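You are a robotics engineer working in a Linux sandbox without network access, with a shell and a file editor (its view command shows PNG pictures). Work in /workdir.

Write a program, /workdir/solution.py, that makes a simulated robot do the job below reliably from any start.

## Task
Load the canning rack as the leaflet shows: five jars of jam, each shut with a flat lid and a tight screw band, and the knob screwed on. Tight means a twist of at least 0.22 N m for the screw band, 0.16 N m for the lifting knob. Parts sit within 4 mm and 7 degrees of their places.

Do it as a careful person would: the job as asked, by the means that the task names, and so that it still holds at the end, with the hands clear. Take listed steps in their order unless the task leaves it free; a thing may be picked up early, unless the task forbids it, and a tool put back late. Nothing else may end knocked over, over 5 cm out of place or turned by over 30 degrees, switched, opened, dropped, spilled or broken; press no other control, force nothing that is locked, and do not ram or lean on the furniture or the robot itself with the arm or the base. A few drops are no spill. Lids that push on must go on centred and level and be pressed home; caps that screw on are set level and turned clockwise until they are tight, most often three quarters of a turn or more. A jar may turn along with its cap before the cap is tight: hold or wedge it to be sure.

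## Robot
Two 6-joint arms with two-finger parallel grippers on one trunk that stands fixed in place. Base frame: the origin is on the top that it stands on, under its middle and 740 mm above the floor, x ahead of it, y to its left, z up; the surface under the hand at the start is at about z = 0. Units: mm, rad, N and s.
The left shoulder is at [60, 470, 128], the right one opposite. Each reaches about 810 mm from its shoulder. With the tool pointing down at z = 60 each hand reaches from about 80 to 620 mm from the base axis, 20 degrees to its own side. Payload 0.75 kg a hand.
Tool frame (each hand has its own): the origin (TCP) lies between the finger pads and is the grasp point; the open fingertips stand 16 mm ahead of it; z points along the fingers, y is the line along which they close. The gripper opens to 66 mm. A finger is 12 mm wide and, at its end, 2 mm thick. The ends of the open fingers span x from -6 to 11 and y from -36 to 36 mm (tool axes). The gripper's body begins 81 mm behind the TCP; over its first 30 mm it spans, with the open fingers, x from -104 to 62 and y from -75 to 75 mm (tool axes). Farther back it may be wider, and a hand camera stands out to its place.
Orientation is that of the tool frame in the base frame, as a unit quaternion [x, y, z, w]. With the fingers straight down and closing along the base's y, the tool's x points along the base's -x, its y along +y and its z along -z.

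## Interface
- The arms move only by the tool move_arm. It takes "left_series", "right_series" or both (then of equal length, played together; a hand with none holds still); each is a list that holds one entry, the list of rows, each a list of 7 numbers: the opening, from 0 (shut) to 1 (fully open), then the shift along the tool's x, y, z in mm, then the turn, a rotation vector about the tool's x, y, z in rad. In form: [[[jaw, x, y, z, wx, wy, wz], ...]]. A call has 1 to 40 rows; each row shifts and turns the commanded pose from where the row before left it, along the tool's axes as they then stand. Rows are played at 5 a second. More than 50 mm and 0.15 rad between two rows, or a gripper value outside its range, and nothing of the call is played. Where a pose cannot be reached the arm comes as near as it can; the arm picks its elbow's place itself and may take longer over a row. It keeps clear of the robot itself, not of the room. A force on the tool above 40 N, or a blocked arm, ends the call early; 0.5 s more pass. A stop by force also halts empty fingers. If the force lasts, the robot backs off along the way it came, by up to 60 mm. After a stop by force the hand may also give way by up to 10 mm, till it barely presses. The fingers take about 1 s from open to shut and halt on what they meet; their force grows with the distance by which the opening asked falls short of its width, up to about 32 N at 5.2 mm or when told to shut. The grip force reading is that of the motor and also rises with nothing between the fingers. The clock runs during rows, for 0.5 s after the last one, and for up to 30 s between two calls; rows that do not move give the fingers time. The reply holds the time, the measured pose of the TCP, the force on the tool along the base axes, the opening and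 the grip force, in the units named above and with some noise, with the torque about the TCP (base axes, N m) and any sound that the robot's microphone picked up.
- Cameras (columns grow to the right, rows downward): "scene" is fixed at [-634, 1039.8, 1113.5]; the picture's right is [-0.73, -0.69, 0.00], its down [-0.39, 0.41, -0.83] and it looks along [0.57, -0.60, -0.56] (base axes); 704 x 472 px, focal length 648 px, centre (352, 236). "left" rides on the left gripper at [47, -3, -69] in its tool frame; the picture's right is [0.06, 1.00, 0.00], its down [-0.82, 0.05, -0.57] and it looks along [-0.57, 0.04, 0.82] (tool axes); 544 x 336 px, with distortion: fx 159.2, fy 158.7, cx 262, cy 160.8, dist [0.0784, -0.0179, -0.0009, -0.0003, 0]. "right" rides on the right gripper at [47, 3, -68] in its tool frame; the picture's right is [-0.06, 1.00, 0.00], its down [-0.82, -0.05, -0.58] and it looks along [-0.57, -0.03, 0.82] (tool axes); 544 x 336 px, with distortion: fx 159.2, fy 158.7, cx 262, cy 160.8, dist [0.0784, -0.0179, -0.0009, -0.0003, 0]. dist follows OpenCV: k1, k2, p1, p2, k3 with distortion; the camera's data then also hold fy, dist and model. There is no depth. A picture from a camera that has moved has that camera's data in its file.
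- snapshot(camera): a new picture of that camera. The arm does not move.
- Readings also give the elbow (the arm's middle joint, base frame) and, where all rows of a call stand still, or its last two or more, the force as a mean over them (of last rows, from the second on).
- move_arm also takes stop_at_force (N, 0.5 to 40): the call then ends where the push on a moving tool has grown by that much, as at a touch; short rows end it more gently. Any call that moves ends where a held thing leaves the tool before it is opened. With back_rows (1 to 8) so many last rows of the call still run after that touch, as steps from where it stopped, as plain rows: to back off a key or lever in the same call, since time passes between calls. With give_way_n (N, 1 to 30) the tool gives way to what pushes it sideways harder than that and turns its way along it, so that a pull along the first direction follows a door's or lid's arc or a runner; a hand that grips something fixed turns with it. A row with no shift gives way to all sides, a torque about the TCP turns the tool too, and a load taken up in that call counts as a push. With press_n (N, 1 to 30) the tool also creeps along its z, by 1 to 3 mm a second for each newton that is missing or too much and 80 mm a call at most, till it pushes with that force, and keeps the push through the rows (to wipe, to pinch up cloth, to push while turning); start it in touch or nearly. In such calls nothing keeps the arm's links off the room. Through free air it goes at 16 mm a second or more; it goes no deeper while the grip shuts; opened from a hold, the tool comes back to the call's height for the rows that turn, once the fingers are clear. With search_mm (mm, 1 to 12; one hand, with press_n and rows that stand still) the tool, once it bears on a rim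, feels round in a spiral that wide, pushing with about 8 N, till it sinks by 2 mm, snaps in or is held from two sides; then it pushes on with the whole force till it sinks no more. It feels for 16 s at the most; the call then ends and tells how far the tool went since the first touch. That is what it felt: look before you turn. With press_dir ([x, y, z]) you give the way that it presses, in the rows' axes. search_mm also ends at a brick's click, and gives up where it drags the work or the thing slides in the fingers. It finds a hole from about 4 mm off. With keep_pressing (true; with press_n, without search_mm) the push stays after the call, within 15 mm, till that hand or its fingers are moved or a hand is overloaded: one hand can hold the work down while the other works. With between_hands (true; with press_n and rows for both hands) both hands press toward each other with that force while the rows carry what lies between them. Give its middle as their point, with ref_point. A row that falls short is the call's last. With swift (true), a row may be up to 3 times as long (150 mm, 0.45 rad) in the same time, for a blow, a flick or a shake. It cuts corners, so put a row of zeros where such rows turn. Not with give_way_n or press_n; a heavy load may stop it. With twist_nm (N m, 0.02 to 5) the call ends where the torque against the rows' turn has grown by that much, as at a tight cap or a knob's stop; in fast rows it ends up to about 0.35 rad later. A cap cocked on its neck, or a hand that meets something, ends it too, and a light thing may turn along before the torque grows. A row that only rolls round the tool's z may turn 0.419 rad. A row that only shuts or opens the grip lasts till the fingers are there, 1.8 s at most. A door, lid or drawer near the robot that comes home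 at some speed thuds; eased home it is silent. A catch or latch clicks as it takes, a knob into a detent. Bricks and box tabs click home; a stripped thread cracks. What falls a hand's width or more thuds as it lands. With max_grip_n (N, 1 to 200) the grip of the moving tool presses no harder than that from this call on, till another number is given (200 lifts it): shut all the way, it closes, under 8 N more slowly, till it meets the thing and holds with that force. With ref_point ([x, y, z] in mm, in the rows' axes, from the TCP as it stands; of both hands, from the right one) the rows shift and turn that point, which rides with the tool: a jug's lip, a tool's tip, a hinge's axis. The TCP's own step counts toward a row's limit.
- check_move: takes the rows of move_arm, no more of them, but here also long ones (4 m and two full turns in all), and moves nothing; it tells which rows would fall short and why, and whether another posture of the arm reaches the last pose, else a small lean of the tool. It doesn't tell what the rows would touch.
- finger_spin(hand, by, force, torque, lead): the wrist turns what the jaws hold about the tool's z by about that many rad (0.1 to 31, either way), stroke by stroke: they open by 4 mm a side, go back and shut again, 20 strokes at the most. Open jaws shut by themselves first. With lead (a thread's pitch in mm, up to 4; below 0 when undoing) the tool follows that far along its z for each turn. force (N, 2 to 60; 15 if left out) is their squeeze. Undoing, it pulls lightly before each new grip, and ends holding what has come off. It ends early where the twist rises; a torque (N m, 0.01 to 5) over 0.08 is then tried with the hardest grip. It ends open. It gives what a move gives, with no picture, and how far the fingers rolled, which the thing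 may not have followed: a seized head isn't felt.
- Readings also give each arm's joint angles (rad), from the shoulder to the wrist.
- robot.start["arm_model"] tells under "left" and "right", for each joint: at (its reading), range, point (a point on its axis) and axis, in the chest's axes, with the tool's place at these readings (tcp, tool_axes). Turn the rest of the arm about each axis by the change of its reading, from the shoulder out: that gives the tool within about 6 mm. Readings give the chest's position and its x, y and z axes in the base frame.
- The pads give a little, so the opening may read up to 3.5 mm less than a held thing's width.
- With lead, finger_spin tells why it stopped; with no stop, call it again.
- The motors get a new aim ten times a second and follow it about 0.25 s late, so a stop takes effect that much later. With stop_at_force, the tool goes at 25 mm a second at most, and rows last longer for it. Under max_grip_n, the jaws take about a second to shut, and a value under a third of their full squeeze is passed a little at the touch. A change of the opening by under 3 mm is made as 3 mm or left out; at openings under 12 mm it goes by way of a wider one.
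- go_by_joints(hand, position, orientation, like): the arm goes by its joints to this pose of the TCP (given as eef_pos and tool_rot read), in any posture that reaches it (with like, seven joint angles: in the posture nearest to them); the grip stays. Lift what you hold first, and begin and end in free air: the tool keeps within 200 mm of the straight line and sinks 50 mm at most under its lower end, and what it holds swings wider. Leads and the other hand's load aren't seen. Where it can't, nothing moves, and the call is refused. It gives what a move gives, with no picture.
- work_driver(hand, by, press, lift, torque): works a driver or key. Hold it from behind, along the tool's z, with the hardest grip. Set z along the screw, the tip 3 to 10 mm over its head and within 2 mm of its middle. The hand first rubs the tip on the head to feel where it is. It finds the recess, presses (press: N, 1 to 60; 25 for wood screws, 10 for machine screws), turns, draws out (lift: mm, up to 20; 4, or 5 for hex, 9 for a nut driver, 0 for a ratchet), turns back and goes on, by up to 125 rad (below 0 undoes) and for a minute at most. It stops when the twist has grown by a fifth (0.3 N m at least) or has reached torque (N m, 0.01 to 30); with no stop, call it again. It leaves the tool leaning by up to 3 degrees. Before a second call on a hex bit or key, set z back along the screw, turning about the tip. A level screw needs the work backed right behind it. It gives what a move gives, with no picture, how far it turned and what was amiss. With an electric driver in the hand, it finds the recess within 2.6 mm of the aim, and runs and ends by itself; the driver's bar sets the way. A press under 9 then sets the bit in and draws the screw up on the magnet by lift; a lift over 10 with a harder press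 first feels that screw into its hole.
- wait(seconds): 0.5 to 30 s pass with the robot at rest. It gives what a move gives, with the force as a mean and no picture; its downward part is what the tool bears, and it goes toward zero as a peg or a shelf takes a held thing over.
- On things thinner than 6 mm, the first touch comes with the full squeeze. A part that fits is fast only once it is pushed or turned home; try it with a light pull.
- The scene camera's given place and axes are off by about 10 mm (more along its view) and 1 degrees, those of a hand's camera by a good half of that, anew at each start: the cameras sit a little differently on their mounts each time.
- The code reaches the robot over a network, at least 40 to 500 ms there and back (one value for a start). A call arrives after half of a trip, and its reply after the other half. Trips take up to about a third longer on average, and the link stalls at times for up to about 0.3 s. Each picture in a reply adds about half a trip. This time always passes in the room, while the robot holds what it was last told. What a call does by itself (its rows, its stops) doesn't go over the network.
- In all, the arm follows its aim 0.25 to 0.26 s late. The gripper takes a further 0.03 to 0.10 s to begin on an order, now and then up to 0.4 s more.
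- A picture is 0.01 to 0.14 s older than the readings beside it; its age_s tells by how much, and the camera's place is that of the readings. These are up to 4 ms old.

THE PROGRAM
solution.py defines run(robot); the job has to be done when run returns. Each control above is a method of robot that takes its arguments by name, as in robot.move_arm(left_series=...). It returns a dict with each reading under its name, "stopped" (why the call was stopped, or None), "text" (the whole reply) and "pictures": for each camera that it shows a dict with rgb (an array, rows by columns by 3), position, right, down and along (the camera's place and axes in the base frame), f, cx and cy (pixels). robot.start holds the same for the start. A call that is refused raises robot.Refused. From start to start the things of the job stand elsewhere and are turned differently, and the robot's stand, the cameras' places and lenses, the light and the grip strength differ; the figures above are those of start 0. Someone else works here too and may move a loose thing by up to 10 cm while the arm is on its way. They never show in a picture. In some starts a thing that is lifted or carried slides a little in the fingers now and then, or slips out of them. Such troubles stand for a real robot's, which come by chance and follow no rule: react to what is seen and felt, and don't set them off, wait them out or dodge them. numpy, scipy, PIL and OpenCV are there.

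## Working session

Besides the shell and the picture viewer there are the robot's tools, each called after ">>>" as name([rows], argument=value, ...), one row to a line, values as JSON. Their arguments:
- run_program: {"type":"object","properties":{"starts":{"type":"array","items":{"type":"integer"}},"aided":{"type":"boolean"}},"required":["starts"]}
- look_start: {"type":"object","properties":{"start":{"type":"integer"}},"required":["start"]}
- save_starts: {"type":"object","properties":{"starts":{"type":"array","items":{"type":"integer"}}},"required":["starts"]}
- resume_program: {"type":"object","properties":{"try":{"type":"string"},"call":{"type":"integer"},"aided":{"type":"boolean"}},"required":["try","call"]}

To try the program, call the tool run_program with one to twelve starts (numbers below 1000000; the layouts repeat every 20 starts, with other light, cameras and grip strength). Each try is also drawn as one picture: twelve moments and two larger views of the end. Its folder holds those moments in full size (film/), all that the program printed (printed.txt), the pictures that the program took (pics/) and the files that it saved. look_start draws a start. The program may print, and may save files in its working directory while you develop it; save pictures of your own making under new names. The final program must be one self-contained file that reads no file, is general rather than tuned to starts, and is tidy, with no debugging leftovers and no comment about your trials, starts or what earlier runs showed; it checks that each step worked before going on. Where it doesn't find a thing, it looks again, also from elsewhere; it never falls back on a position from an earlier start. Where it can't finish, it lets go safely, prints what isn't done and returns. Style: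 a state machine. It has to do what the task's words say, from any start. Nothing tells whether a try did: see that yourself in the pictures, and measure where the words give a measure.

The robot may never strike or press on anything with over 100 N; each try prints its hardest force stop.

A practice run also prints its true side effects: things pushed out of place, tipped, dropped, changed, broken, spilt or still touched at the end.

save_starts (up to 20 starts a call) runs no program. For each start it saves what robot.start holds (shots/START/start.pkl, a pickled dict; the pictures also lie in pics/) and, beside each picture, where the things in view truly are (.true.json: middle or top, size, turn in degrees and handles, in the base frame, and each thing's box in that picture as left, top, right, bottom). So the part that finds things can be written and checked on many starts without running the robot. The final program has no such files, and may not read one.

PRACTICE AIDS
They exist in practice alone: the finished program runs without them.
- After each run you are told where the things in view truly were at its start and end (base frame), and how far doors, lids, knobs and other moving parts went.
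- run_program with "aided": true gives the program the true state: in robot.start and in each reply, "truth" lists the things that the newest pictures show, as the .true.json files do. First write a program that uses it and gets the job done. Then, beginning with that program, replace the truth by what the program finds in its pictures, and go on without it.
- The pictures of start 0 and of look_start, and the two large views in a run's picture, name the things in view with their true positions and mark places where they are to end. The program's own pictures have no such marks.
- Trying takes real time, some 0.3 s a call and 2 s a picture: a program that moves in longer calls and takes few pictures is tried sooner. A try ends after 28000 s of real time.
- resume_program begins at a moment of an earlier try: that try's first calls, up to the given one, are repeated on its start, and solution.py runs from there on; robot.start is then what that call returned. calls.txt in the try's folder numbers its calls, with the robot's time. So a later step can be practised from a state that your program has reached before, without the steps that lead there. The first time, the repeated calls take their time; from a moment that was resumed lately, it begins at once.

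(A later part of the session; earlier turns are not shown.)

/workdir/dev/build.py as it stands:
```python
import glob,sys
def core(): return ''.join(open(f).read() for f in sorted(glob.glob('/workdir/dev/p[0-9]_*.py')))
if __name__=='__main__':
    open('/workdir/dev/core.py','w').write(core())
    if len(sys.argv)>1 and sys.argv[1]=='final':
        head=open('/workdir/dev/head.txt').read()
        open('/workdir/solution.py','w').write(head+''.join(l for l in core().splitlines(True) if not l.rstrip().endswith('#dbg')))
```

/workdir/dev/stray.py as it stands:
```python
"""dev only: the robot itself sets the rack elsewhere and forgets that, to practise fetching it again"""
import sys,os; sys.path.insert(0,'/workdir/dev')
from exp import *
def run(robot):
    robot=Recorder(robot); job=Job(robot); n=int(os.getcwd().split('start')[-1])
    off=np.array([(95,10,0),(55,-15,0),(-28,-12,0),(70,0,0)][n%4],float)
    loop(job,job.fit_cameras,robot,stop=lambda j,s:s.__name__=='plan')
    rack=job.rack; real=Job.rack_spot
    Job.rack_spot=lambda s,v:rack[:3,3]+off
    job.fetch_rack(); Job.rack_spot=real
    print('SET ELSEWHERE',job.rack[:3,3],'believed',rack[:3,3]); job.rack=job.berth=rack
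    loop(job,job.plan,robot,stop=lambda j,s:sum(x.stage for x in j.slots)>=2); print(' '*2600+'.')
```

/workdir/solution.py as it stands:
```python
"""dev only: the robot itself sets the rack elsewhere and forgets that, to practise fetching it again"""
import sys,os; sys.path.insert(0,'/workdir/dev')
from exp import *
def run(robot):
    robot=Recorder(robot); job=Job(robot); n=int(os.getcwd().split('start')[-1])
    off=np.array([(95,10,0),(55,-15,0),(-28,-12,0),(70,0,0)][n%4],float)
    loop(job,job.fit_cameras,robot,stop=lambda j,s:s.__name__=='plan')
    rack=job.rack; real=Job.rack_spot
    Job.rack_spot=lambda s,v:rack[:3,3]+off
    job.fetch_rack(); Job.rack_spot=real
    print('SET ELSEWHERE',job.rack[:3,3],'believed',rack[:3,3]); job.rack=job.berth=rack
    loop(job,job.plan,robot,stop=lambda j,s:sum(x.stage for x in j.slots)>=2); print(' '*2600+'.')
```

>>> run_program(starts=[300,297,302,303], aided=true)

```text
start 300: the program ran to its end; ended at 289 s after 157 calls; force stops 0; side effects: none; picture: runs/060_start300/film.png
truly, at the start (base frame, mm): canning rack middle [404.0, -63.0, 50.0], turned -89.0 degrees; canning jar middle [288.0, -244.0, 41.0], turned 36.0 degrees; flat lid middle [291.0, 107.0, 19.0], turned 90.0 degrees; canning jar middle [383.0, -258.0, 41.0], turned 93.0 degrees; flat lid middle [375.0, 107.0, 19.0], turned 90.0 degrees; canning jar middle [492.0, -278.0, 41.0], turned -81.0 degrees; flat lid middle [459.0, 107.0, 19.0], turned 90.0 degrees; canning jar middle [302.0, -349.0, 41.0], turned 93.0 degrees; flat lid middle [291.0, 189.0, 19.0], turned 90.0 degrees; canning jar middle [388.0, -344.0, 41.0], turned 93.0 degrees; flat lid middle [375.0, 189.0, 19.0], turned 90.0 degrees; screw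 band middle [326.0, 266.0, 16.0], turned 90.0 degrees; screw band middle [510.0, 205.0, 13.0], turned 21.0 degrees; screw band middle [451.0, 306.0, 16.0], turned -166.0 degrees; screw band middle [461.0, 401.0, 13.0], turned -116.0 degrees; screw band middle [304.0, 370.0, 16.0], turned -16.0 degrees
truly, at the end (base frame, mm): canning rack middle [214.0, -35.0, 50.0], turned -114.0 degrees; canning jar middle [261.0, 18.0, 39.0], turned 36.0 degrees; flat lid middle [291.0, 107.0, 19.0], turned 90.0 degrees; canning jar middle [179.0, 24.0, 39.0], turned 171.0 degrees; flat lid middle [375.0, 107.0, 19.0], turned 90.0 degrees; canning jar middle [492.0, -278.0, 41.0], turned -81.0 degrees; flat lid middle [459.0, 107.0, 19.0], turned 90.0 degrees; canning jar middle [302.0, -349.0, 41.0], turned 93.0 degrees; flat lid middle [291.0, 189.0, 19.0], turned 90.0 degrees; canning jar middle [388.0, -344.0, 41.0], turned 93.0 degrees; flat lid middle [375.0, 189.0, 19.0], turned 90.0 degrees; screw band middle [326.0, 266.0, 16.0], turned 90.0 degrees; screw band middle [510.0, 205.0, 13.0], turned 21.0 degrees; screw band middle [451.0, 306.0, 16.0], turned -166.0 degrees; screw band middle [461.0, 402.0, 13.0], turned -116.0 degrees; screw band middle [304.0, 370.0, 16.0], turned -16.0 degrees
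                                                                                                                                                                                                                                                                                                                                                                                                                                                                                                                                                                                                                                                                                                                                                                                                                                                                                                                                                                                                                                                                                                                                                                                                                                                                                                                                                                                                                                                                                                                                                                                                                                                                                                                                                                                                                                                                                                                                                                                                                                                                                                                                                                                                                                                                                                                                                                                                                                                                                                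                                                                                                  .

start 297: the program ran to its end; ended at 281 s after 159 calls; force stops 0; side effects: none; picture: runs/060_start297/film.png
truly, at the start (base frame, mm): canning rack middle [399.0, -15.0, 50.0], turned -91.0 degrees; canning jar middle [239.0, -174.0, 41.0], turned 29.0 degrees; flat lid middle [291.0, 157.0, 19.0], turned 90.0 degrees; canning jar middle [357.0, -208.0, 41.0], turned 86.0 degrees; flat lid middle [375.0, 157.0, 19.0], turned 90.0 degrees; canning jar middle [457.0, -219.0, 41.0], turned 90.0 degrees; flat lid middle [459.0, 157.0, 19.0], turned 90.0 degrees; canning jar middle [242.0, -343.0, 38.0], turned -175.0 degrees; flat lid middle [291.0, 239.0, 19.0], turned 90.0 degrees; canning jar middle [351.0, -294.0, 41.0], turned 86.0 degrees; flat lid middle [375.0, 239.0, 19.0], turned 90.0 degrees; screw band middle [291.0, 321.0, 16.0], turned 90.0 degrees; screw band middle [375.0, 321.0, 16.0], turned 90.0 degrees; screw band middle [468.0, 231.0, 16.0], turned -20.0 degrees; screw band middle [466.0, 437.0, 16.0], turned 26.0 degrees; screw band middle [267.0, 444.0, 13.0], turned 147.0 degrees
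truly, at the end (base frame, mm): canning rack middle [203.0, -35.0, 50.0], turned -115.0 degrees; canning jar middle [251.0, 16.0, 39.0], turned 60.0 degrees; flat lid middle [291.0, 157.0, 19.0], turned 90.0 degrees; canning jar middle [170.0, 26.0, 39.0], turned 170.0 degrees; flat lid middle [375.0, 157.0, 19.0], turned 90.0 degrees; canning jar middle [457.0, -219.0, 41.0], turned 90.0 degrees; flat lid middle [459.0, 157.0, 19.0], turned 90.0 degrees; canning jar middle [242.0, -343.0, 38.0], turned -175.0 degrees; flat lid middle [291.0, 239.0, 19.0], turned 90.0 degrees; canning jar middle [351.0, -294.0, 41.0], turned 86.0 degrees; flat lid middle [375.0, 239.0, 19.0], turned 90.0 degrees; screw band middle [291.0, 321.0, 16.0], turned 90.0 degrees; screw band middle [375.0, 321.0, 16.0], turned 90.0 degrees; screw band middle [468.0, 231.0, 16.0], turned -20.0 degrees; screw band middle [466.0, 437.0, 16.0], turned 26.0 degrees; screw band middle [267.0, 444.0, 13.0], turned 147.0 degrees
                                                                                                                                                                                                                                                                                                                                                                                                                                                                                                                                                                                                                                                                                                                                                                                                                                                                                                                                                                                                                                                                                                                                                                                                                                                                                                                                                                                                                                        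                                                                                                                                                                                                                                                                                                                                                                                                                                                                                                                                                                                                                                                                                                                                                                                                                                                                                                                                                                                                                                                                                                                                                          .

start 302: the program ran to its end; ended at 329 s after 199 calls; force stops 0; side effects: none; picture: runs/060_start302/film.png
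truly, at the start (base frame, mm): canning rack middle [361.0, -67.0, 50.0], turned -87.0 degrees; canning jar middle [254.0, -260.0, 41.0], turned 153.0 degrees; flat lid middle [301.0, 101.0, 19.0], turned 93.0 degrees; canning jar middle [367.0, -250.0, 41.0], turned 95.0 degrees; flat lid middle [385.0, 105.0, 19.0], turned 93.0 degrees; canning jar middle [484.0, -291.0, 41.0], turned 39.0 degrees; flat lid middle [469.0, 109.0, 19.0], turned 93.0 degrees; canning jar middle [290.0, -344.0, 41.0], turned 95.0 degrees; flat lid middle [297.0, 183.0, 19.0], turned 93.0 degrees; canning jar middle [400.0, -388.0, 39.0], turned 57.0 degrees; flat lid middle [381.0, 187.0, 19.0], turned 93.0 degrees; screw band middle [293.0, 265.0, 16.0], turned 93.0 degrees; screw band middle [377.0, 269.0, 16.0], turned 93.0 degrees; screw band middle [493.0, 255.0, 16.0], turned -99.0 degrees; screw band middle [290.0, 347.0, 16.0], turned 93.0 degrees; screw band middle [374.0, 351.0, 16.0], turned 93.0 degrees
truly, at the end (base frame, mm): canning rack middle [198.0, -34.0, 50.0], turned -112.0 degrees; canning jar middle [243.0, 18.0, 39.0], turned 141.0 degrees; flat lid middle [301.0, 101.0, 19.0], turned 93.0 degrees; canning jar middle [160.0, 25.0, 39.0], turned 171.0 degrees; flat lid middle [385.0, 105.0, 19.0], turned 93.0 degrees; canning jar middle [484.0, -291.0, 41.0], turned 39.0 degrees; flat lid middle [469.0, 109.0, 19.0], turned 93.0 degrees; canning jar middle [290.0, -344.0, 41.0], turned 95.0 degrees; flat lid middle [297.0, 183.0, 19.0], turned 93.0 degrees; canning jar middle [400.0, -388.0, 39.0], turned 57.0 degrees; flat lid middle [381.0, 187.0, 19.0], turned 93.0 degrees; screw band middle [293.0, 265.0, 16.0], turned 93.0 degrees; screw band middle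 [377.0, 269.0, 16.0], turned 93.0 degrees; screw band middle [493.0, 255.0, 16.0], turned -99.0 degrees; screw band middle [290.0, 347.0, 16.0], turned 93.0 degrees; screw band middle [374.0, 351.0, 16.0], turned 93.0 degrees
                                                                                                                                                                                                                                                                                                                                                                                                                                                                                                                                                                                                                                                                                                                                                                                                                                                                                                                                                                                                                                                                                                                                                                                                                                                                                                                                                                                                                                                                                                                                                                                                                                                                                                                                                                                                                                                                                                                                                                                                                                                                                                                                                                                                                                                             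                                                                                                                                                                                                                                                                                                                                     .

start 303: the program ran to its end; ended at 241 s after 157 calls; force stops 0; side effects: none; picture: runs/060_start303/film.png
truly, at the start (base frame, mm): canning rack middle [371.0, -35.0, 50.0], turned -93.0 degrees; canning jar middle [286.0, -203.0, 41.0], turned 88.0 degrees; flat lid middle [297.0, 154.0, 19.0], turned 87.0 degrees; canning jar middle [372.0, -206.0, 41.0], turned 88.0 degrees; flat lid middle [381.0, 149.0, 19.0], turned 87.0 degrees; canning jar middle [458.0, -209.0, 41.0], turned 88.0 degrees; flat lid middle [465.0, 145.0, 19.0], turned 87.0 degrees; canning jar middle [260.0, -317.0, 41.0], turned 20.0 degrees; flat lid middle [301.0, 235.0, 19.0], turned 87.0 degrees; canning jar middle [381.0, -333.0, 41.0], turned 56.0 degrees; flat lid middle [385.0, 231.0, 19.0], turned 87.0 degrees; screw band middle [305.0, 317.0, 16.0], turned 87.0 degrees; screw band middle [389.0, 313.0, 16.0], turned 87.0 degrees; screw band middle [510.0, 274.0, 16.0], turned -118.0 degrees; screw band middle [310.0, 399.0, 16.0], turned 87.0 degrees; screw band middle [396.0, 439.0, 14.0], turned 66.0 degrees
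truly, at the end (base frame, mm): canning rack middle [215.0, -37.0, 50.0], turned -114.0 degrees; canning jar middle [262.0, 16.0, 39.0], turned 140.0 degrees; flat lid middle [297.0, 154.0, 19.0], turned 87.0 degrees; canning jar middle [180.0, 25.0, 39.0], turned -154.0 degrees; flat lid middle [381.0, 149.0, 19.0], turned 87.0 degrees; canning jar middle [458.0, -209.0, 41.0], turned 88.0 degrees; flat lid middle [465.0, 145.0, 19.0], turned 87.0 degrees; canning jar middle [260.0, -317.0, 41.0], turned 20.0 degrees; flat lid middle [301.0, 235.0, 19.0], turned 87.0 degrees; canning jar middle [381.0, -333.0, 41.0], turned 56.0 degrees; flat lid middle [385.0, 231.0, 19.0], turned 87.0 degrees; screw band middle [305.0, 317.0, 16.0], turned 87.0 degrees; screw band middle [389.0, 313.0, 16.0], turned 87.0 degrees; screw band middle [510.0, 274.0, 16.0], turned -118.0 degrees; screw band middle [310.0, 399.0, 16.0], turned 87.0 degrees; screw band middle [396.0, 439.0, 14.0], turned 66.0 degrees
                                                                                                                                                                                                                                                                                                                                                                                                                                                                                                                                                                                                                                                                                                                                                                                                                                                                                                                                                                                                                                                                                                                                                                                                                                                                                                                                                                                                                                        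                                                                                                                                                                                                                                                                                                                                                                                                                                                                                                                                                                                                                                                                                                                                                                                                                                                                                                                                                                                                                                                                                                                                                          .
```

```bash
cd /workdir; for d in runs/060_start*; do echo == $d; sed -n '/SET ELSE/,$p' $d/printed.txt | grep -v "inch\|down \|held\|  at " | cut -c1-130 | head -24; done
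```

```text
== runs/060_start297
SET ELSEWHERE [262.28 -50.34   0.  ] believed [206.76 -35.6    0.  ]
[76] plan   t=143
[76] find jar 1 t=143
    guess [ 245.21 -177.36   67.44] [0.01 0.01 1.  ] 0.0 1.0063858632800526
[78] pick jar 1 t=146
    rack 85 [ 55.85 -14.63  -0.14   0.    -0.     0.01]
    RACK MOVED [ 55.85 -14.63  -0.     0.     0.     0.01]
pick: the rack was moved
    TROUBLE
[80] recover jar 1 t=149
[84] fetch_rack jar 1 t=155
    rack 138 [ 0.05 -1.22 -0.01 -0.    0.    0.  ]
    spot [208. -36.   0.] 127.7810627597063
    rack 138 [-0.32  1.22  0.17  0.   -0.   -0.  ]
    rack 151 [-0.08 -1.45 -0.76 -0.    0.   -0.03]
[105] plan jar 1 t=192
[105] find jar 1 t=192
    guess [ 243.42 -177.73   72.  ] [0.01 0.01 1.  ] 0.0 0.610193673320069
[107] pick jar 1 t=196
    rack 87 [ 0.22 -0.79  0.33 -0.   -0.    0.  ]
    near [ 241.4 -182.1   73.4] [-0.02 -0.02  1.  ] 0.96 1.00 0.0 
    rack 61 [ 0.03 -1.14 -0.14 -0.   -0.    0.  ]
[119] place jar 1 t=213
    carry [101. 101. 101. 101. 101. 101.] 0.0 [264. -37.]
== runs/060_start300
SET ELSEWHERE [305.56 -22.64   0.  ] believed [208.65 -35.73   0.  ]
[77] plan   t=149
[77] find jar 1 t=149
    guess [ 284.4  -244.6    74.09] [ 0.04 -0.01  1.  ] 0.0 0.7878606124370934
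[79] pick jar 1 t=153
    rack 34 [97.13 11.87  3.56  0.02 -0.01  0.02]
    RACK MOVED [97.13 11.87  0.    0.    0.    0.02]
pick: the rack was moved
    TROUBLE
[81] recover jar 1 t=155
[85] fetch_rack jar 1 t=162
    rack 117 [ 0.23  0.2   3.44  0.03  0.   -0.  ]
    spot [208. -36.   0.] 114.76933388322858
    rack 139 [-0.16  0.57  4.02  0.03 -0.    0.  ]
    rack 153 [-0.19 -0.02 -0.87 -0.    0.   -0.  ]
[105] plan jar 1 t=199
[105] find jar 1 t=199
    guess [ 284.22 -244.45   73.81] [ 0.04 -0.01  1.  ] 0.0 1.1885708626671347
[107] pick jar 1 t=203
    rack 47 [-0.33  0.19 -0.6  -0.   -0.    0.  ]
    near [ 283.5 -244.3   74. ] [-0.  0.  1.] 0.92 1.00 0.0 
    rack 30 [-0.06  0.03 -0.8  -0.   -0.    0.  ]
[119] place jar 1 t=220
    carry [102. 102. 102. 102. 102. 102. 102. 108.] 0.0 [292. -59.]
== runs/060_start302
SET ELSEWHERE [181.55 -46.01  -0.  ] believed [208.17 -35.03  -0.  ]
[76] plan   t=134
[76] find jar 1 t=134
    guess [ 262.8  -261.59   72.87] [0.03 0.01 1.  ] 0.0 0.9990462043868307
[78] pick jar 1 t=138
    rack 0 None
    near [ 261.7 -261.3   73.9] [0. 0. 1.] 0.93 1.00 0.0 
    rack 0 None
[89] place jar 1 t=152
    carry [102. 102. 102. 102. 102. 102. 102. 102.] 0.0 [286. -59.]
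    rack 44 [-26.66 -11.24  -0.31   0.     0.    -0.  ]
    RACK MOVED [-26.66 -11.24   0.     0.     0.    -0.  ]
place: the rack was moved
    TROUBLE
[91] recover jar 1 t=158
    carry [107. 102. 102. 102. 102. 102. 101. 101.] 6.744241488912564 [ 288. -164.]
[101] fetch_rack jar 1 t=177
    rack 150 [-0.2  -0.73  0.19 -0.    0.    0.  ]
    spot [208. -36.   0.] 124.01612798341996
    rack 146 [ 0.17  0.99  0.06  0.    0.   -0.  ]
    rack 153 [-0.08 -1.03 -0.29 -0.01  0.    0.01]
[123] plan jar 1 t=213
[123] seek jar 1 t=213
    rack 113 [ 0.18 -0.03  0.28  0.   -0.    0.  ]
== runs/060_start303
SET ELSEWHERE [277.05 -33.25   0.  ] believed [207.15 -35.95   0.  ]
[76] plan   t=125
[76] find jar 1 t=125
    guess [ 283.5  -202.81   72.41] [0.04 0.   1.  ] 0.0 0.6738096555117093
[78] pick jar 1 t=128
    rack 45 [69.77  2.26 -0.38 -0.   -0.    0.02]
    RACK MOVED [69.77  2.26 -0.    0.    0.    0.02]
pick: the rack was moved
    TROUBLE
[80] recover jar 1 t=130
[84] fetch_rack jar 1 t=135
    rack 134 [ 0.48 -0.37  0.18  0.    0.   -0.  ]
    spot [208. -36.   0.] 134.13426109685773
    rack 137 [-0.46  0.79  0.08  0.   -0.   -0.  ]
    rack 153 [-0.09  0.09  0.05  0.    0.01 -0.01]
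[106] plan jar 1 t=168
[106] find jar 1 t=168
    guess [ 283.7  -202.98   71.73] [ 0.04 -0.    1.  ] 0.0 0.27304102367088545
[108] pick jar 1 t=172
    rack 85 [-0.13 -0.79 -0.17 -0.   -0.    0.  ]
    near [ 281.8 -203.5   73.8] [0.01 0.   1.  ] 0.94 1.00 0.0 
    rack 65 [-0.32 -1.02 -0.3  -0.    0.    0.  ]
[118] place jar 1 t=184
    carry [101. 101. 101. 101. 101. 101. 107.] 0.0 [285. -48.]
```

```bash
cd /workdir && python3 dev/build.py final && python3 /tmp/unused.py; python3 dev/dry.py 0 40 | tail -2; rm -rf __pycache__; cp solution.py dev/final_061.py; diff dev/final_058.py solution.py
```

```text
unused def run
max line 154
40 of 40 54 s
1245c1245
<         self.rack = self.kind = self.slot = self.thing = self.fall = None
---
>         self.rack = self.berth = self.kind = self.slot = self.thing = self.fall = None
1259a1260,1263
>     @property
>     def rack_is_empty(self):
>         return all(slot.stage == EMPTY for slot in self.slots)
> 
1331a1336,1343
>     def watch_rack(self, view):
>         """An empty rack that is seen off the place that it was brought to has to be fetched again."""
>         if self.rack_is_empty:
>             self.follow_rack(view, False)
>             if self.rack_move(self.berth) > 20:
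>                 self.resume = self.fetch_rack
>                 raise Trouble("the rack was moved")
> 
1359c1371
<             self.loose[JAR], floor = sure, BAND.top
---
>             self.loose[JAR], floor = sure, RING_TOP if self.rack_is_empty else BAND.top
1613c1625
<         self.resume = self.plan
---
>         self.berth, self.resume = self.rack, self.plan
1812a1825
>             self.watch_rack(view)
1831c1844,1846
<         hand.check_hold(hand.look())
---
>         view = hand.look()
>         hand.check_hold(view)
>         self.watch_rack(view)
1882a1898
>             self.watch_rack(view)
```

>>> run_program(starts=[308,309,310,311,312,313,314,315,316,317,318,319])

```text
start 308: the program ran to its end; ended at 1498 s after 855 calls; force stops 0; side effects: none; picture: runs/061_start308/film.png
truly, at the start (base frame, mm): canning rack middle [356.0, -71.0, 50.0], turned -86.0 degrees; canning jar middle [261.0, -253.0, 41.0], turned 7.0 degrees; flat lid middle [291.0, 107.0, 19.0], turned 90.0 degrees; canning jar middle [383.0, -268.0, 41.0], turned 85.0 degrees; flat lid middle [375.0, 107.0, 19.0], turned 90.0 degrees; canning jar middle [473.0, -258.0, 41.0], turned -25.0 degrees; flat lid middle [459.0, 107.0, 19.0], turned 90.0 degrees; canning jar middle [246.0, -397.0, 39.0], turned 164.0 degrees; flat lid middle [291.0, 189.0, 19.0], turned 90.0 degrees; canning jar middle [376.0, -353.0, 41.0], turned 85.0 degrees; flat lid middle [375.0, 189.0, 19.0], turned 90.0 degrees; screw band middle [291.0, 271.0, 16.0], turned 90.0 degrees; screw band middle [394.0, 285.0, 16.0], turned 60.0 degrees; screw band middle [508.0, 291.0, 14.0], turned -131.0 degrees; screw band middle [303.0, 397.0, 14.0], turned -7.0 degrees;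 screw band middle [400.0, 399.0, 14.0], turned -83.0 degrees
truly, at the end (base frame, mm): canning rack middle [208.0, -38.0, 50.0], turned -114.0 degrees; canning jar middle [254.0, 13.0, 39.0], turned -103.0 degrees; flat lid middle [272.0, -65.0, 72.0], turned -52.0 degrees; canning jar middle [174.0, 23.0, 39.0], turned 35.0 degrees; flat lid middle [140.0, -50.0, 72.0], turned -43.0 degrees; canning jar middle [272.0, -66.0, 39.0], turned -98.0 degrees; flat lid middle [174.0, 23.0, 72.0], turned -72.0 degrees; canning jar middle [201.0, -105.0, 39.0], turned 11.0 degrees; flat lid middle [201.0, -105.0, 72.0], turned -92.0 degrees; canning jar middle [141.0, -51.0, 39.0], turned -3.0 degrees; flat lid middle [255.0, 12.0, 72.0], turned -57.0 degrees; screw band middle [201.0, -105.0, 69.0], turned 161.0 degrees; screw band middle [254.0, 13.0, 69.0], turned -173.0 degrees; screw band middle [272.0, -66.0, 69.0], turned -102.0 degrees; screw band middle [174.0, 23.0, 69.0], turned 93.0 degrees; screw band middle [141.0, -51.0, 69.0], turned 3.0 degrees
place: the band doesn't go over the lid
tighten: it found no way there; nothing moved
Done: five jars are shut tight in the rack, and the knob is screwed on.

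start 309: the program ran to its end; ended at 1187 s after 692 calls; force stops 0; side effects: none; picture: runs/061_start309/film.png
truly, at the start (base frame, mm): canning rack middle [369.0, -68.0, 50.0], turned -95.0 degrees; canning jar middle [295.0, -250.0, 41.0], turned 90.0 degrees; flat lid middle [286.0, 101.0, 19.0], turned 89.0 degrees; canning jar middle [381.0, -250.0, 41.0], turned 90.0 degrees; flat lid middle [370.0, 99.0, 19.0], turned 89.0 degrees; canning jar middle [471.0, -278.0, 41.0], turned 61.0 degrees; flat lid middle [454.0, 98.0, 19.0], turned 89.0 degrees; canning jar middle [295.0, -336.0, 41.0], turned 90.0 degrees; flat lid middle [288.0, 183.0, 19.0], turned 89.0 degrees; canning jar middle [378.0, -369.0, 41.0], turned 32.0 degrees; flat lid middle [372.0, 181.0, 19.0], turned 89.0 degrees; screw band middle [289.0, 292.0, 16.0], turned 167.0 degrees; screw band middle [373.0, 263.0, 16.0], turned 89.0 degrees; screw band middle [482.0, 281.0, 16.0], turned -173.0 degrees; screw band middle [237.0, 399.0, 12.0], turned -10.0 degrees; screw band middle [482.0, 369.0, 14.0], turned -47.0 degrees
truly, at the end (base frame, mm): canning rack middle [208.0, -37.0, 50.0], turned -114.0 degrees; canning jar middle [254.0, 13.0, 39.0], turned 116.0 degrees; flat lid middle [269.0, -65.0, 72.0], turned 76.0 degrees; canning jar middle [173.0, 24.0, 39.0], turned 156.0 degrees; flat lid middle [138.0, -51.0, 72.0], turned 55.0 degrees; canning jar middle [139.0, -51.0, 39.0], turned 68.0 degrees; flat lid middle [172.0, 24.0, 72.0], turned 59.0 degrees; canning jar middle [269.0, -65.0, 39.0], turned 168.0 degrees; flat lid middle [201.0, -107.0, 72.0], turned 50.0 degrees; canning jar middle [201.0, -106.0, 39.0], turned 96.0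 degrees; flat lid middle [254.0, 13.0, 72.0], turned 88.0 degrees; screw band middle [201.0, -106.0, 74.0], turned 152.0 degrees; screw band middle [235.0, -23.0, 34.0], turned -6.0 degrees; screw band middle [269.0, -65.0, 74.0], turned 132.0 degrees; screw band middle [254.0, 13.0, 74.0], turned -77.0 degrees; screw band middle [139.0, -51.0, 74.0], turned -115.0 degrees
place: the band doesn't go over the lid
find: no loose band is to be seen within reach
find: no loose band is to be seen within reach
find: no loose band is to be seen within reach
find: no loose band is to be seen within reach
find: no loose band is to be seen within reach
Not done: 1 of the 5 bands aren't on.
Not done: 5 of the 5 bands aren't tight.
Not done: the knob isn't screwed tight.

start 310: the program ran to its end; ended at 1449 s after 810 calls; force stops 0; side effects: none; picture: runs/061_start310/film.png
truly, at the start (base frame, mm): canning rack middle [394.0, -55.0, 50.0], turned -90.0 degrees; canning jar middle [274.0, -243.0, 41.0], turned 90.0 degrees; flat lid middle [286.0, 109.0, 19.0], turned 88.0 degrees; canning jar middle [360.0, -243.0, 41.0], turned 90.0 degrees; flat lid middle [370.0, 106.0, 19.0], turned 88.0 degrees; canning jar middle [446.0, -242.0, 41.0], turned 90.0 degrees; flat lid middle [454.0, 103.0, 19.0], turned 88.0 degrees; canning jar middle [242.0, -346.0, 41.0], turned 140.0 degrees; flat lid middle [289.0, 191.0, 19.0], turned 88.0 degrees; canning jar middle [397.0, -329.0, 41.0], turned -122.0 degrees; flat lid middle [373.0, 188.0, 19.0], turned 88.0 degrees; screw band middle [292.0, 273.0, 16.0], turned 88.0 degrees; screw band middle [413.0, 267.0, 16.0], turned 29.0 degrees; screw band middle [510.0, 212.0, 13.0], turned -56.0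 degrees; screw band middle [280.0, 365.0, 16.0], turned -82.0 degrees; screw band middle [442.0, 392.0, 15.0], turned 14.0 degrees
truly, at the end (base frame, mm): canning rack middle [208.0, -55.0, 50.0], turned -121.0 degrees; canning jar middle [260.0, -11.0, 39.0], turned -8.0 degrees; flat lid middle [267.0, -89.0, 72.0], turned -48.0 degrees; canning jar middle [182.0, 7.0, 39.0], turned 49.0 degrees; flat lid middle [138.0, -61.0, 72.0], turned -63.0 degrees; canning jar middle [138.0, -61.0, 39.0], turned -36.0 degrees; flat lid middle [181.0, 7.0, 72.0], turned -72.0 degrees; canning jar middle [267.0, -90.0, 39.0], turned 81.0 degrees; flat lid middle [194.0, -122.0, 72.0], turned -95.0 degrees; canning jar middle [194.0, -123.0, 39.0], turned 161.0 degrees; flat lid middle [260.0, -11.0, 72.0], turned -64.0 degrees; screw band middle [194.0, -123.0, 69.0], turned -156.0 degrees; screw band middle [267.0, -90.0, 69.0], turned 79.0 degrees; screw band middle [138.0, -61.0, 69.0], turned 33.0 degrees; screw band middle [260.0, -11.0, 69.0], turned 13.0 degrees; screw band middle [182.0, 7.0, 69.0], turned 102.0 degrees
Done: five jars are shut tight in the rack, and the knob is screwed on.

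start 311: the program ran to its end; ended at 1260 s after 774 calls; force stops 1, the hardest at 40 N; side effects: none; picture: runs/061_start311/film.png
truly, at the start (base frame, mm): canning rack middle [256.0, -8.0, 50.0], turned -176.0 degrees; canning jar middle [224.0, -229.0, 41.0], turned 98.0 degrees; flat lid middle [241.0, 157.0, 19.0], turned 90.0 degrees; canning jar middle [309.0, -216.0, 41.0], turned 98.0 degrees; flat lid middle [325.0, 157.0, 19.0], turned 90.0 degrees; canning jar middle [415.0, -242.0, 41.0], turned 44.0 degrees; flat lid middle [409.0, 157.0, 19.0], turned 90.0 degrees; canning jar middle [203.0, -331.0, 41.0], turned 158.0 degrees; flat lid middle [241.0, 239.0, 19.0], turned 90.0 degrees; canning jar middle [333.0, -353.0, 39.0], turned -73.0 degrees; flat lid middle [325.0, 239.0, 19.0], turned 90.0 degrees; screw band middle [241.0, 321.0, 16.0], turned 90.0 degrees; screw band middle [325.0, 321.0, 16.0], turned 90.0 degrees; screw band middle [429.0, 357.0, 16.0], turned -105.0 degrees; screw band middle [241.0, 403.0, 16.0], turned 90.0 degrees; screw band middle [325.0, 403.0, 16.0], turned 90.0 degrees
truly, at the end (base frame, mm): canning rack middle [209.0, -48.0, 50.0], turned 170.0 degrees; canning jar middle [259.0, 0.0, 39.0], turned -21.0 degrees; flat lid middle [270.0, -80.0, 72.0], turned -52.0 degrees; canning jar middle [179.0, 15.0, 39.0], turned 40.0 degrees; flat lid middle [141.0, -57.0, 72.0], turned -75.0 degrees; canning jar middle [271.0, -80.0, 39.0], turned -40.0 degrees; flat lid middle [259.0, 0.0, 72.0], turned -65.0 degrees; canning jar middle [141.0, -57.0, 39.0], turned 19.0 degrees; flat lid middle [179.0, 15.0, 72.0], turned -59.0 degrees; canning jar middle [196.0, -116.0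, 39.0], turned -134.0 degrees; flat lid middle [196.0, -116.0, 72.0], turned -53.0 degrees; screw band middle [196.0, -116.0, 69.0], turned -115.0 degrees; screw band middle [271.0, -80.0, 69.0], turned 147.0 degrees; screw band middle [141.0, -57.0, 69.0], turned -17.0 degrees; screw band middle [259.0, 0.0, 69.0], turned 161.0 degrees; screw band middle [179.0, 15.0, 69.0], turned 168.0 degrees
pick: the jar isn't where it was seen
Done: five jars are shut tight in the rack, and the knob is screwed on.

start 312: the program ran to its end; ended at 1646 s after 827 calls; force stops 0; side effects: none; picture: runs/061_start312/film.png
truly, at the start (base frame, mm): canning rack middle [330.0, -71.0, 50.0], turned -101.0 degrees; canning jar middle [230.0, -257.0, 41.0], turned 86.0 degrees; flat lid middle [248.0, 113.0, 19.0], turned 88.0 degrees; canning jar middle [316.0, -264.0, 41.0], turned 86.0 degrees; flat lid middle [332.0, 111.0, 19.0], turned 88.0 degrees; canning jar middle [402.0, -270.0, 41.0], turned 86.0 degrees; flat lid middle [416.0, 108.0, 19.0], turned 88.0 degrees; canning jar middle [187.0, -367.0, 41.0], turned -28.0 degrees; flat lid middle [251.0, 195.0, 19.0], turned 88.0 degrees; canning jar middle [300.0, -388.0, 41.0], turned -146.0 degrees; flat lid middle [335.0, 193.0, 19.0], turned 88.0 degrees; screw band middle [253.0, 277.0, 16.0], turned 88.0 degrees; screw band middle [337.0, 275.0, 16.0], turned 88.0 degrees; screw band middle [433.0, 226.0, 16.0], turned 74.0 degrees; screw band middle [256.0, 359.0, 16.0], turned 88.0 degrees; screw band middle [455.0, 355.0, 16.0], turned -144.0 degrees
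truly, at the end (base frame, mm): canning rack middle [204.0, -42.0, 50.0], turned -117.0 degrees; canning jar middle [253.0, 6.0, 39.0], turned -15.0 degrees; flat lid middle [194.0, -111.0, 72.0], turned -76.0 degrees; canning jar middle [172.0, 21.0, 39.0], turned 54.0 degrees; flat lid middle [267.0, -74.0, 72.0], turned -75.0 degrees; canning jar middle [267.0, -73.0, 39.0], turned 11.0 degrees; flat lid middle [136.0, -52.0, 72.0], turned -84.0 degrees; canning jar middle [136.0, -52.0, 39.0], turned -171.0 degrees; flat lid middle [172.0, 21.0, 72.0], turned -50.0 degrees; canning jar middle [194.0, -111.0, 39.0], turned 146.0 degrees; flat lid middle [253.0, 5.0, 72.0], turned -74.0 degrees; screw band middle [253.0, 6.0, 69.0], turned -145.0 degrees; screw band middle [194.0, -111.0, 69.0], turned -154.0 degrees; screw band middle [267.0, -73.0, 69.0], turned 126.0 degrees; screw band middle [136.0, -52.0, 69.0], turned 175.0 degrees; screw band middle [172.0, 21.0, 69.0], turned -31.0 degrees
place: the band doesn't go over the lid
tighten: it found no way there; nothing moved
Done: five jars are shut tight in the rack, and the knob is screwed on.

start 313: the program ran to its end; ended at 1392 s after 795 calls; force stops 0; side effects: none; picture: runs/061_start313/film.png
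truly, at the start (base frame, mm): canning rack middle [383.0, -65.0, 50.0], turned -93.0 degrees; canning jar middle [292.0, -277.0, 41.0], turned -146.0 degrees; flat lid middle [295.0, 102.0, 19.0], turned 95.0 degrees; canning jar middle [393.0, -266.0, 41.0], turned 81.0 degrees; flat lid middle [378.0, 109.0, 19.0], turned 95.0 degrees; canning jar middle [478.0, -279.0, 41.0], turned 81.0 degrees; flat lid middle [462.0, 116.0, 19.0], turned 95.0 degrees; canning jar middle [243.0, -385.0, 38.0], turned 46.0 degrees; flat lid middle [288.0, 184.0, 19.0], turned 95.0 degrees; canning jar middle [380.0, -351.0, 41.0], turned 81.0 degrees; flat lid middle [372.0, 191.0, 19.0], turned 95.0 degrees; screw band middle [474.0, 197.0, 16.0], turned -50.0 degrees; screw band middle [310.0, 272.0, 16.0], turned 168.0 degrees; screw band middle [473.0, 297.0, 16.0], turned -120.0 degrees; screw band middle [282.0, 377.0, 16.0], turned -171.0 degrees; screw band middle [435.0, 404.0, 14.0], turned 140.0 degrees
truly, at the end (base frame, mm): canning rack middle [203.0, -39.0, 50.0], turned -115.0 degrees; canning jar middle [250.0, 12.0, 39.0], turned 119.0 degrees; flat lid middle [136.0, -53.0, 72.0], turned -67.0 degrees; canning jar middle [170.0, 21.0, 39.0], turned -96.0 degrees; flat lid middle [267.0, -67.0, 72.0], turned -61.0 degrees; canning jar middle [196.0, -107.0, 39.0], turned 8.0 degrees; flat lid middle [169.0, 21.0, 72.0], turned -107.0 degrees; canning jar middle [267.0, -67.0, 39.0], turned 2.0 degrees; flat lid middle [196.0, -107.0, 72.0], turned -38.0 degrees; canning jar middle [136.0, -53.0, 39.0], turned -6.0 degrees; flat lid middle [251.0, 11.0, 72.0], turned -43.0 degrees; screw band middle [250.0, 12.0, 69.0], turned 73.0 degrees; screw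 band middle [196.0, -107.0, 69.0], turned -66.0 degrees; screw band middle [136.0, -53.0, 69.0], turned -22.0 degrees; screw band middle [267.0, -67.0, 69.0], turned -78.0 degrees; screw band middle [170.0, 21.0, 69.0], turned -140.0 degrees
pick: the left fingers shut to 0 mm on a thing of 50 mm
Done: five jars are shut tight in the rack, and the knob is screwed on.

start 314: the program ran to its end; ended at 1489 s after 748 calls; force stops 0; side effects: none; picture: runs/061_start314/film.png
truly, at the start (base frame, mm): canning rack middle [261.0, -72.0, 50.0], turned -97.0 degrees; canning jar middle [116.0, -250.0, 37.0], turned 138.0 degrees; flat lid middle [200.0, 102.0, 19.0], turned 89.0 degrees; canning jar middle [262.0, -251.0, 41.0], turned 90.0 degrees; flat lid middle [284.0, 99.0, 19.0], turned 89.0 degrees; canning jar middle [348.0, -251.0, 41.0], turned 90.0 degrees; flat lid middle [368.0, 97.0, 19.0], turned 89.0 degrees; canning jar middle [177.0, -338.0, 41.0], turned 90.0 degrees; flat lid middle [202.0, 183.0, 19.0], turned 89.0 degrees; canning jar middle [263.0, -337.0, 41.0], turned 90.0 degrees; flat lid middle [286.0, 181.0, 19.0], turned 89.0 degrees; screw band middle [205.0, 255.0, 16.0], turned -85.0 degrees; screw band middle [288.0, 263.0, 16.0], turned 89.0 degrees; screw band middle [395.0, 278.0, 16.0], turned 82.0 degrees; screw band middle [206.0, 347.0, 16.0], turned 89.0 degrees; screw band middle [362.0, 386.0, 14.0], turned -45.0 degrees
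truly, at the end (base frame, mm): canning rack middle [202.0, -60.0, 50.0], turned -113.0 degrees; canning jar middle [134.0, -76.0, 39.0], turned -24.0 degrees; flat lid middle [197.0, -130.0, 72.0], turned -25.0 degrees; canning jar middle [248.0, -8.0, 39.0], turned -10.0 degrees; flat lid middle [265.0, -86.0, 72.0], turned -55.0 degrees; canning jar middle [166.0, -2.0, 39.0], turned 46.0 degrees; flat lid middle [166.0, -2.0, 72.0], turned -70.0 degrees; canning jar middle [265.0, -86.0, 39.0], turned -98.0 degrees; flat lid middle [248.0, -8.0, 72.0], turned -52.0 degrees; canning jar middle [196.0, -129.0, 39.0], turned -73.0 degrees; flat lid middle [134.0, -76.0, 72.0], turned -77.0 degrees; screw band middle [196.0, -129.0, 69.0], turned 49.0 degrees; screw band middle [265.0, -86.0, 69.0], turned -167.0 degrees; screw band middle [134.0, -76.0, 69.0], turned 178.0 degrees; screw band middle [248.0, -8.0, 69.0], turned -176.0 degrees; screw band middle [166.0, -2.0, 69.0], turned 61.0 degrees
Done: five jars are shut tight in the rack, and the knob is screwed on.

start 315: the program ran to its end; ended at 1606 s after 755 calls; force stops 0; side effects: none; picture: runs/061_start315/film.png
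truly, at the start (base frame, mm): canning rack middle [325.0, -15.0, 50.0], turned -90.0 degrees; canning jar middle [249.0, -170.0, 41.0], turned -53.0 degrees; flat lid middle [243.0, 151.0, 19.0], turned 87.0 degrees; canning jar middle [363.0, -215.0, 41.0], turned 17.0 degrees; flat lid middle [326.0, 147.0, 19.0], turned 87.0 degrees; canning jar middle [344.0, -336.0, 39.0], turned -101.0 degrees; flat lid middle [410.0, 143.0, 19.0], turned 87.0 degrees; canning jar middle [235.0, -346.0, 37.0], turned 22.0 degrees; flat lid middle [246.0, 233.0, 19.0], turned 87.0 degrees; canning jar middle [446.0, -345.0, 37.0], turned 109.0 degrees; flat lid middle [330.0, 229.0, 19.0], turned 87.0 degrees; screw band middle [250.0, 315.0, 16.0], turned 87.0 degrees; screw band middle [334.0, 311.0, 16.0], turned 87.0 degrees; screw band middle [419.0, 340.0, 16.0], turned 133.0 degrees; screw band middle [254.0, 397.0, 16.0], turned 87.0 degrees; screw band middle [338.0, 393.0, 16.0], turned 87.0 degrees
truly, at the end (base frame, mm): canning rack middle [204.0, -43.0, 50.0], turned -116.0 degrees; canning jar middle [253.0, 6.0, 39.0], turned -174.0 degrees; flat lid middle [170.0, 18.0, 72.0], turned -59.0 degrees; canning jar middle [171.0, 18.0, 39.0], turned -30.0 degrees; flat lid middle [196.0, -111.0, 72.0], turned -52.0 degrees; canning jar middle [137.0, -54.0, 39.0], turned 155.0 degrees; canning jar middle [268.0, -73.0, 39.0], turned -35.0 degrees; flat lid middle [267.0, -73.0, 72.0], turned -61.0 degrees; canning jar middle [196.0, -111.0, 39.0], turned 35.0 degrees; flat lid middle [138.0, -54.0, 72.0], turned -89.0 degrees; screw band middle [196.0, -111.0, 69.0], turned -143.0 degrees; screw band middle [268.0, -73.0, 69.0], turned 163.0 degrees;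 screw band middle [137.0, -54.0, 69.0], turned -115.0 degrees; screw band middle [253.0, 6.0, 69.0], turned 172.0 degrees; screw band middle [171.0, 18.0, 69.0], turned -166.0 degrees; lifting knob middle [204.0, -43.0, 105.0], turned 128.0 degrees
Done: five jars are shut tight in the rack, and the knob is screwed on.

start 316: the program ran to its end; ended at 1535 s after 759 calls; force stops 0; side effects: none; picture: runs/061_start316/film.png
truly, at the start (base frame, mm): canning rack middle [226.0, -37.0, 50.0], turned 0.0 degrees; canning jar middle [444.0, -346.0, 37.0], turned -34.0 degrees; flat lid middle [233.0, 164.0, 19.0], turned 83.0 degrees; canning jar middle [315.0, -211.0, 41.0], turned 96.0 degrees; flat lid middle [316.0, 153.0, 19.0], turned 83.0 degrees; canning jar middle [400.0, -203.0, 41.0], turned 96.0 degrees; flat lid middle [399.0, 142.0, 19.0], turned 83.0 degrees; canning jar middle [237.0, -305.0, 41.0], turned 96.0 degrees; flat lid middle [243.0, 245.0, 19.0], turned 83.0 degrees; canning jar middle [354.0, -311.0, 41.0], turned 0.0 degrees; flat lid middle [327.0, 234.0, 19.0], turned 83.0 degrees; screw band middle [264.0, 343.0, 16.0], turned -59.0 degrees; screw band middle [350.0, 348.0, 16.0], turned -6.0 degrees; screw band middle [425.0, 238.0, 16.0], turned 178.0 degrees; screw band middle [345.0, 439.0, 15.0], turned 132.0 degrees; screw band middle [444.0, 376.0, 16.0], turned 173.0 degrees
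truly, at the end (base frame, mm): canning rack middle [208.0, -57.0, 50.0], turned 26.0 degrees; canning jar middle [197.0, -124.0, 39.0], turned -112.0 degrees; flat lid middle [259.0, -11.0, 72.0], turned -41.0 degrees; canning jar middle [259.0, -11.0, 39.0], turned -16.0 degrees; flat lid middle [197.0, -124.0, 72.0], turned -58.0 degrees; canning jar middle [178.0, 7.0, 39.0], turned 34.0 degrees; flat lid middle [178.0, 7.0, 72.0], turned -73.0 degrees; canning jar middle [270.0, -90.0, 39.0], turned 23.0 degrees; flat lid middle [139.0, -66.0, 72.0], turned -85.0 degrees; canning jar middle [139.0, -66.0, 39.0], turned -119.0 degrees; flat lid middle [270.0, -90.0, 72.0], turned -95.0 degrees; screw band middle [197.0, -124.0, 69.0], turned 1.0 degrees; screw band middle [139.0, -66.0, 69.0], turned 63.0 degrees; screw band middle [270.0, -90.0, 69.0], turned -132.0 degrees; screw band middle [178.0, 7.0, 69.0], turned -149.0 degrees; screw band middle [259.0, -11.0, 69.0], turned -73.0 degrees
Done: five jars are shut tight in the rack, and the knob is screwed on.

start 317: the program ran to its end; ended at 1637 s after 921 calls; force stops 0; side effects: none; picture: runs/061_start317/film.png
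truly, at the start (base frame, mm): canning rack middle [399.0, -15.0, 50.0], turned -91.0 degrees; canning jar middle [239.0, -174.0, 41.0], turned 29.0 degrees; flat lid middle [291.0, 157.0, 19.0], turned 90.0 degrees; canning jar middle [357.0, -208.0, 41.0], turned 86.0 degrees; flat lid middle [375.0, 157.0, 19.0], turned 90.0 degrees; canning jar middle [457.0, -219.0, 41.0], turned 90.0 degrees; flat lid middle [459.0, 157.0, 19.0], turned 90.0 degrees; canning jar middle [242.0, -343.0, 38.0], turned -175.0 degrees; flat lid middle [291.0, 239.0, 19.0], turned 90.0 degrees; canning jar middle [351.0, -294.0, 41.0], turned 86.0 degrees; flat lid middle [375.0, 239.0, 19.0], turned 90.0 degrees; screw band middle [291.0, 321.0, 16.0], turned 90.0 degrees; screw band middle [375.0, 321.0, 16.0], turned 90.0 degrees; screw band middle [468.0, 231.0, 16.0], turned -20.0 degrees; screw band middle [466.0, 437.0, 16.0], turned 26.0 degrees; screw band middle [267.0, 444.0, 13.0], turned 147.0 degrees
truly, at the end (base frame, mm): canning rack middle [198.0, -39.0, 50.0], turned -124.0 degrees; canning jar middle [252.0, 4.0, 39.0], turned -100.0 degrees; flat lid middle [175.0, 25.0, 72.0], turned -75.0 degrees; canning jar middle [175.0, 25.0, 39.0], turned 26.0 degrees; flat lid middle [252.0, 4.0, 72.0], turned -73.0 degrees; canning jar middle [129.0, -41.0, 39.0], turned 38.0 degrees; flat lid middle [128.0, -41.0, 72.0], turned -71.0 degrees; canning jar middle [180.0, -105.0, 39.0], turned 94.0 degrees; flat lid middle [180.0, -105.0, 72.0], turned -70.0 degrees; canning jar middle [256.0, -78.0, 39.0], turned 26.0 degrees; flat lid middle [255.0, -78.0, 72.0], turned -82.0 degrees; screw band middle [180.0, -105.0, 69.0], turned -160.0 degrees; screw band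 middle [256.0, -78.0, 69.0], turned 163.0 degrees; screw band middle [129.0, -41.0, 69.0], turned 64.0 degrees; screw band middle [252.0, 4.0, 69.0], turned 124.0 degrees; screw band middle [175.0, 25.0, 69.0], turned -151.0 degrees
pick: the right arm stopped on its way: stopped in row 5 (right hand): the held thing left the tool; the commanded pose is now the measured one
place: the jar doesn't go into its place
inspect: the jar doesn't show in its place
place: the right arm stopped on its way: stopped in row 8 (right hand): the held thing left the tool; the commanded pose is now the measured one
Done: five jars are shut tight in the rack, and the knob is screwed on.

start 318: the program ran to its end; ended at 1309 s after 769 calls; force stops 0; side effects: none; picture: runs/061_start318/film.png
truly, at the start (base frame, mm): canning rack middle [325.0, -65.0, 50.0], turned -90.0 degrees; canning jar middle [211.0, -259.0, 41.0], turned -132.0 degrees; flat lid middle [253.0, 100.0, 19.0], turned 94.0 degrees; canning jar middle [299.0, -218.0, 41.0], turned 113.0 degrees; flat lid middle [337.0, 105.0, 19.0], turned 94.0 degrees; canning jar middle [439.0, -308.0, 41.0], turned -71.0 degrees; flat lid middle [420.0, 110.0, 19.0], turned 94.0 degrees; canning jar middle [230.0, -348.0, 41.0], turned 93.0 degrees; flat lid middle [248.0, 181.0, 19.0], turned 94.0 degrees; canning jar middle [335.0, -357.0, 41.0], turned -94.0 degrees; flat lid middle [332.0, 187.0, 19.0], turned 94.0 degrees; screw band middle [243.0, 263.0, 16.0], turned 94.0 degrees; screw band middle [331.0, 288.0, 16.0], turned 174.0 degrees; screw band middle [464.0, 251.0, 13.0], turned 171.0 degrees; screw band middle [238.0, 345.0, 16.0], turned 94.0 degrees; screw band middle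 [414.0, 367.0, 16.0], turned -95.0 degrees
truly, at the end (base frame, mm): canning rack middle [206.0, -63.0, 50.0], turned -121.0 degrees; canning jar middle [179.0, 2.0, 39.0], turned 166.0 degrees; flat lid middle [266.0, -98.0, 72.0], turned -53.0 degrees; canning jar middle [259.0, -19.0, 39.0], turned -5.0 degrees; flat lid middle [137.0, -69.0, 72.0], turned -51.0 degrees; canning jar middle [191.0, -129.0, 39.0], turned -159.0 degrees; flat lid middle [259.0, -18.0, 72.0], turned -58.0 degrees; canning jar middle [266.0, -98.0, 39.0], turned 46.0 degrees; flat lid middle [191.0, -128.0, 72.0], turned -48.0 degrees; canning jar middle [137.0, -69.0, 39.0], turned 162.0 degrees; flat lid middle [179.0, 3.0, 72.0], turned -67.0 degrees; screw band middle [191.0, -129.0, 69.0], turned -151.0 degrees; screw band middle [266.0, -98.0, 69.0], turned -139.0 degrees; screw band middle [137.0, -69.0, 69.0], turned -116.0 degrees; screw band middle [259.0, -19.0, 69.0], turned -172.0 degrees; screw band middle [179.0, 2.0, 69.0], turned 18.0 degrees
Done: five jars are shut tight in the rack, and the knob is screwed on.

start 319: the program ran to its end; ended at 1536 s after 781 calls; force stops 0; side effects: none; picture: runs/061_start319/film.png
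truly, at the start (base frame, mm): canning rack middle [313.0, -57.0, 50.0], turned -90.0 degrees; canning jar middle [234.0, -230.0, 41.0], turned 33.0 degrees; flat lid middle [247.0, 109.0, 19.0], turned 94.0 degrees; canning jar middle [312.0, -258.0, 41.0], turned 81.0 degrees; flat lid middle [331.0, 114.0, 19.0], turned 94.0 degrees; canning jar middle [397.0, -271.0, 41.0], turned 81.0 degrees; flat lid middle [415.0, 119.0, 19.0], turned 94.0 degrees; canning jar middle [196.0, -362.0, 41.0], turned 104.0 degrees; flat lid middle [242.0, 190.0, 19.0], turned 94.0 degrees; canning jar middle [346.0, -386.0, 41.0], turned -14.0 degrees; flat lid middle [325.0, 196.0, 19.0], turned 94.0 degrees; screw band middle [236.0, 272.0, 16.0], turned 94.0 degrees; screw band middle [320.0, 278.0, 16.0], turned 94.0 degrees; screw band middle [450.0, 234.0, 15.0], turned 57.0 degrees; screw band middle [230.0, 380.0, 16.0], turned -177.0 degrees; screw band middle [315.0, 359.0, 16.0], turned 94.0 degrees
truly, at the end (base frame, mm): canning rack middle [201.0, -47.0, 50.0], turned -114.0 degrees; canning jar middle [248.0, 3.0, 39.0], turned -45.0 degrees; flat lid middle [132.0, -61.0, 72.0], turned -57.0 degrees; canning jar middle [166.0, 11.0, 39.0], turned 57.0 degrees; flat lid middle [194.0, -116.0, 72.0], turned -35.0 degrees; canning jar middle [265.0, -75.0, 39.0], turned 1.0 degrees; flat lid middle [166.0, 11.0, 72.0], turned -59.0 degrees; canning jar middle [194.0, -115.0, 39.0], turned -148.0 degrees; flat lid middle [249.0, 3.0, 72.0], turned -44.0 degrees; canning jar middle [132.0, -62.0, 39.0], turned -101.0 degrees; flat lid middle [265.0, -75.0, 72.0], turned -68.0 degrees; screw band middle [194.0, -115.0, 69.0], turned -131.0 degrees; screw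 band middle [265.0, -75.0, 69.0], turned -169.0 degrees; screw band middle [132.0, -62.0, 69.0], turned 141.0 degrees; screw band middle [166.0, 11.0, 69.0], turned -63.0 degrees; screw band middle [248.0, 3.0, 69.0], turned -171.0 degrees
Done: five jars are shut tight in the rack, and the knob is screwed on.
```

```bash
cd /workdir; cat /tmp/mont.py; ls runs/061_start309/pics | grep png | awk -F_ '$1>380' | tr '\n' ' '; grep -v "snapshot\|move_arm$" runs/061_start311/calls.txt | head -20
```

```text
import sys,cv2,glob,numpy as np
d=sys.argv[1]; cols=int(sys.argv[2]); sc=float(sys.argv[3]); ims=[]
for n in sys.argv[4:]:
    f=[g for g in glob.glob(f'{d}/pics/{int(n):03d}_*.png')][0]
    im=cv2.imread(f); im=(255*(im/255)**.75).astype(np.uint8)[:250,110:434]
    im=cv2.resize(im,None,fx=sc,fy=sc,interpolation=cv2.INTER_CUBIC); cv2.putText(im,f.split('/')[-1][:-4],(3,14),0,.5,(0,255,255),1); ims.append(im)
while len(ims)%cols: ims.append(ims[0]*0)
cv2.imwrite('v/a.png',np.vstack([np.hstack(ims[i:i+cols]) for i in range(0,len(ims),cols)]))
383_left.png 391_left.png 393_left.png 395_left.png 401_left.png 404_left.png 413_left.png 416_left.png 418_left.png 420_left.png 428_left.png 430_left.png 438_left.png 441_left.png 445_left.png 452_left.png 454_left.png 462_left.png 465_left.png 480_right.png 488_right.png 499_left.png 502_left.png 504_left.png 512_left.png 515_left.png 522_left.png 525_left.png 527_left.png 529_left.png 537_left.png 541_left.png 551_left.png 554_left.png 556_left.png 558_left.png 566_left.png 569_left.png 579_left.png 582_left.png 584_left.png 586_left.png 588_left.png 590_left.png 592_left.png 594_left.png 597_left.png 600_right.png 602_right.png 604_right.png 606_right.png 608_right.png 610_right.png 612_right.png 618_left.png 620_left.png 622_left.png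 624_left.png 626_left.png 628_left.png 630_left.png 633_right.png 635_right.png 637_right.png 639_right.png 641_right.png 644_right.png 646_right.png 651_left.png 653_left.png 655_left.png 657_left.png 659_left.png 661_left.png 663_left.png 667_right.png 669_right.png 671_right.png 673_right.png 675_right.png 677_right.png 679_right.png 684_left.png 686_left.png 688_left.png 690_left.png 693_left.png 695_left.png 697_left.png 700_right.png 702_right.png 704_right.png 706_right.png 708_right.png 710_right.png 712_right.png 718_left.png 720_left.png 722_left.png 724_left.png 726_left.png 728_left.png 730_left.png 733_right.png 735_right.png 737_right.png 739_right.png 741_right.png 743_right.png 746_right.png 572 889.0 s go_by_joints
592 920.6 s go_by_joints
614 957.5 s go_by_joints
634 994.5 s go_by_joints
635 997.8 s go_by_joints
654 1029.1 s go_by_joints
674 1062.3 s go_by_joints
```

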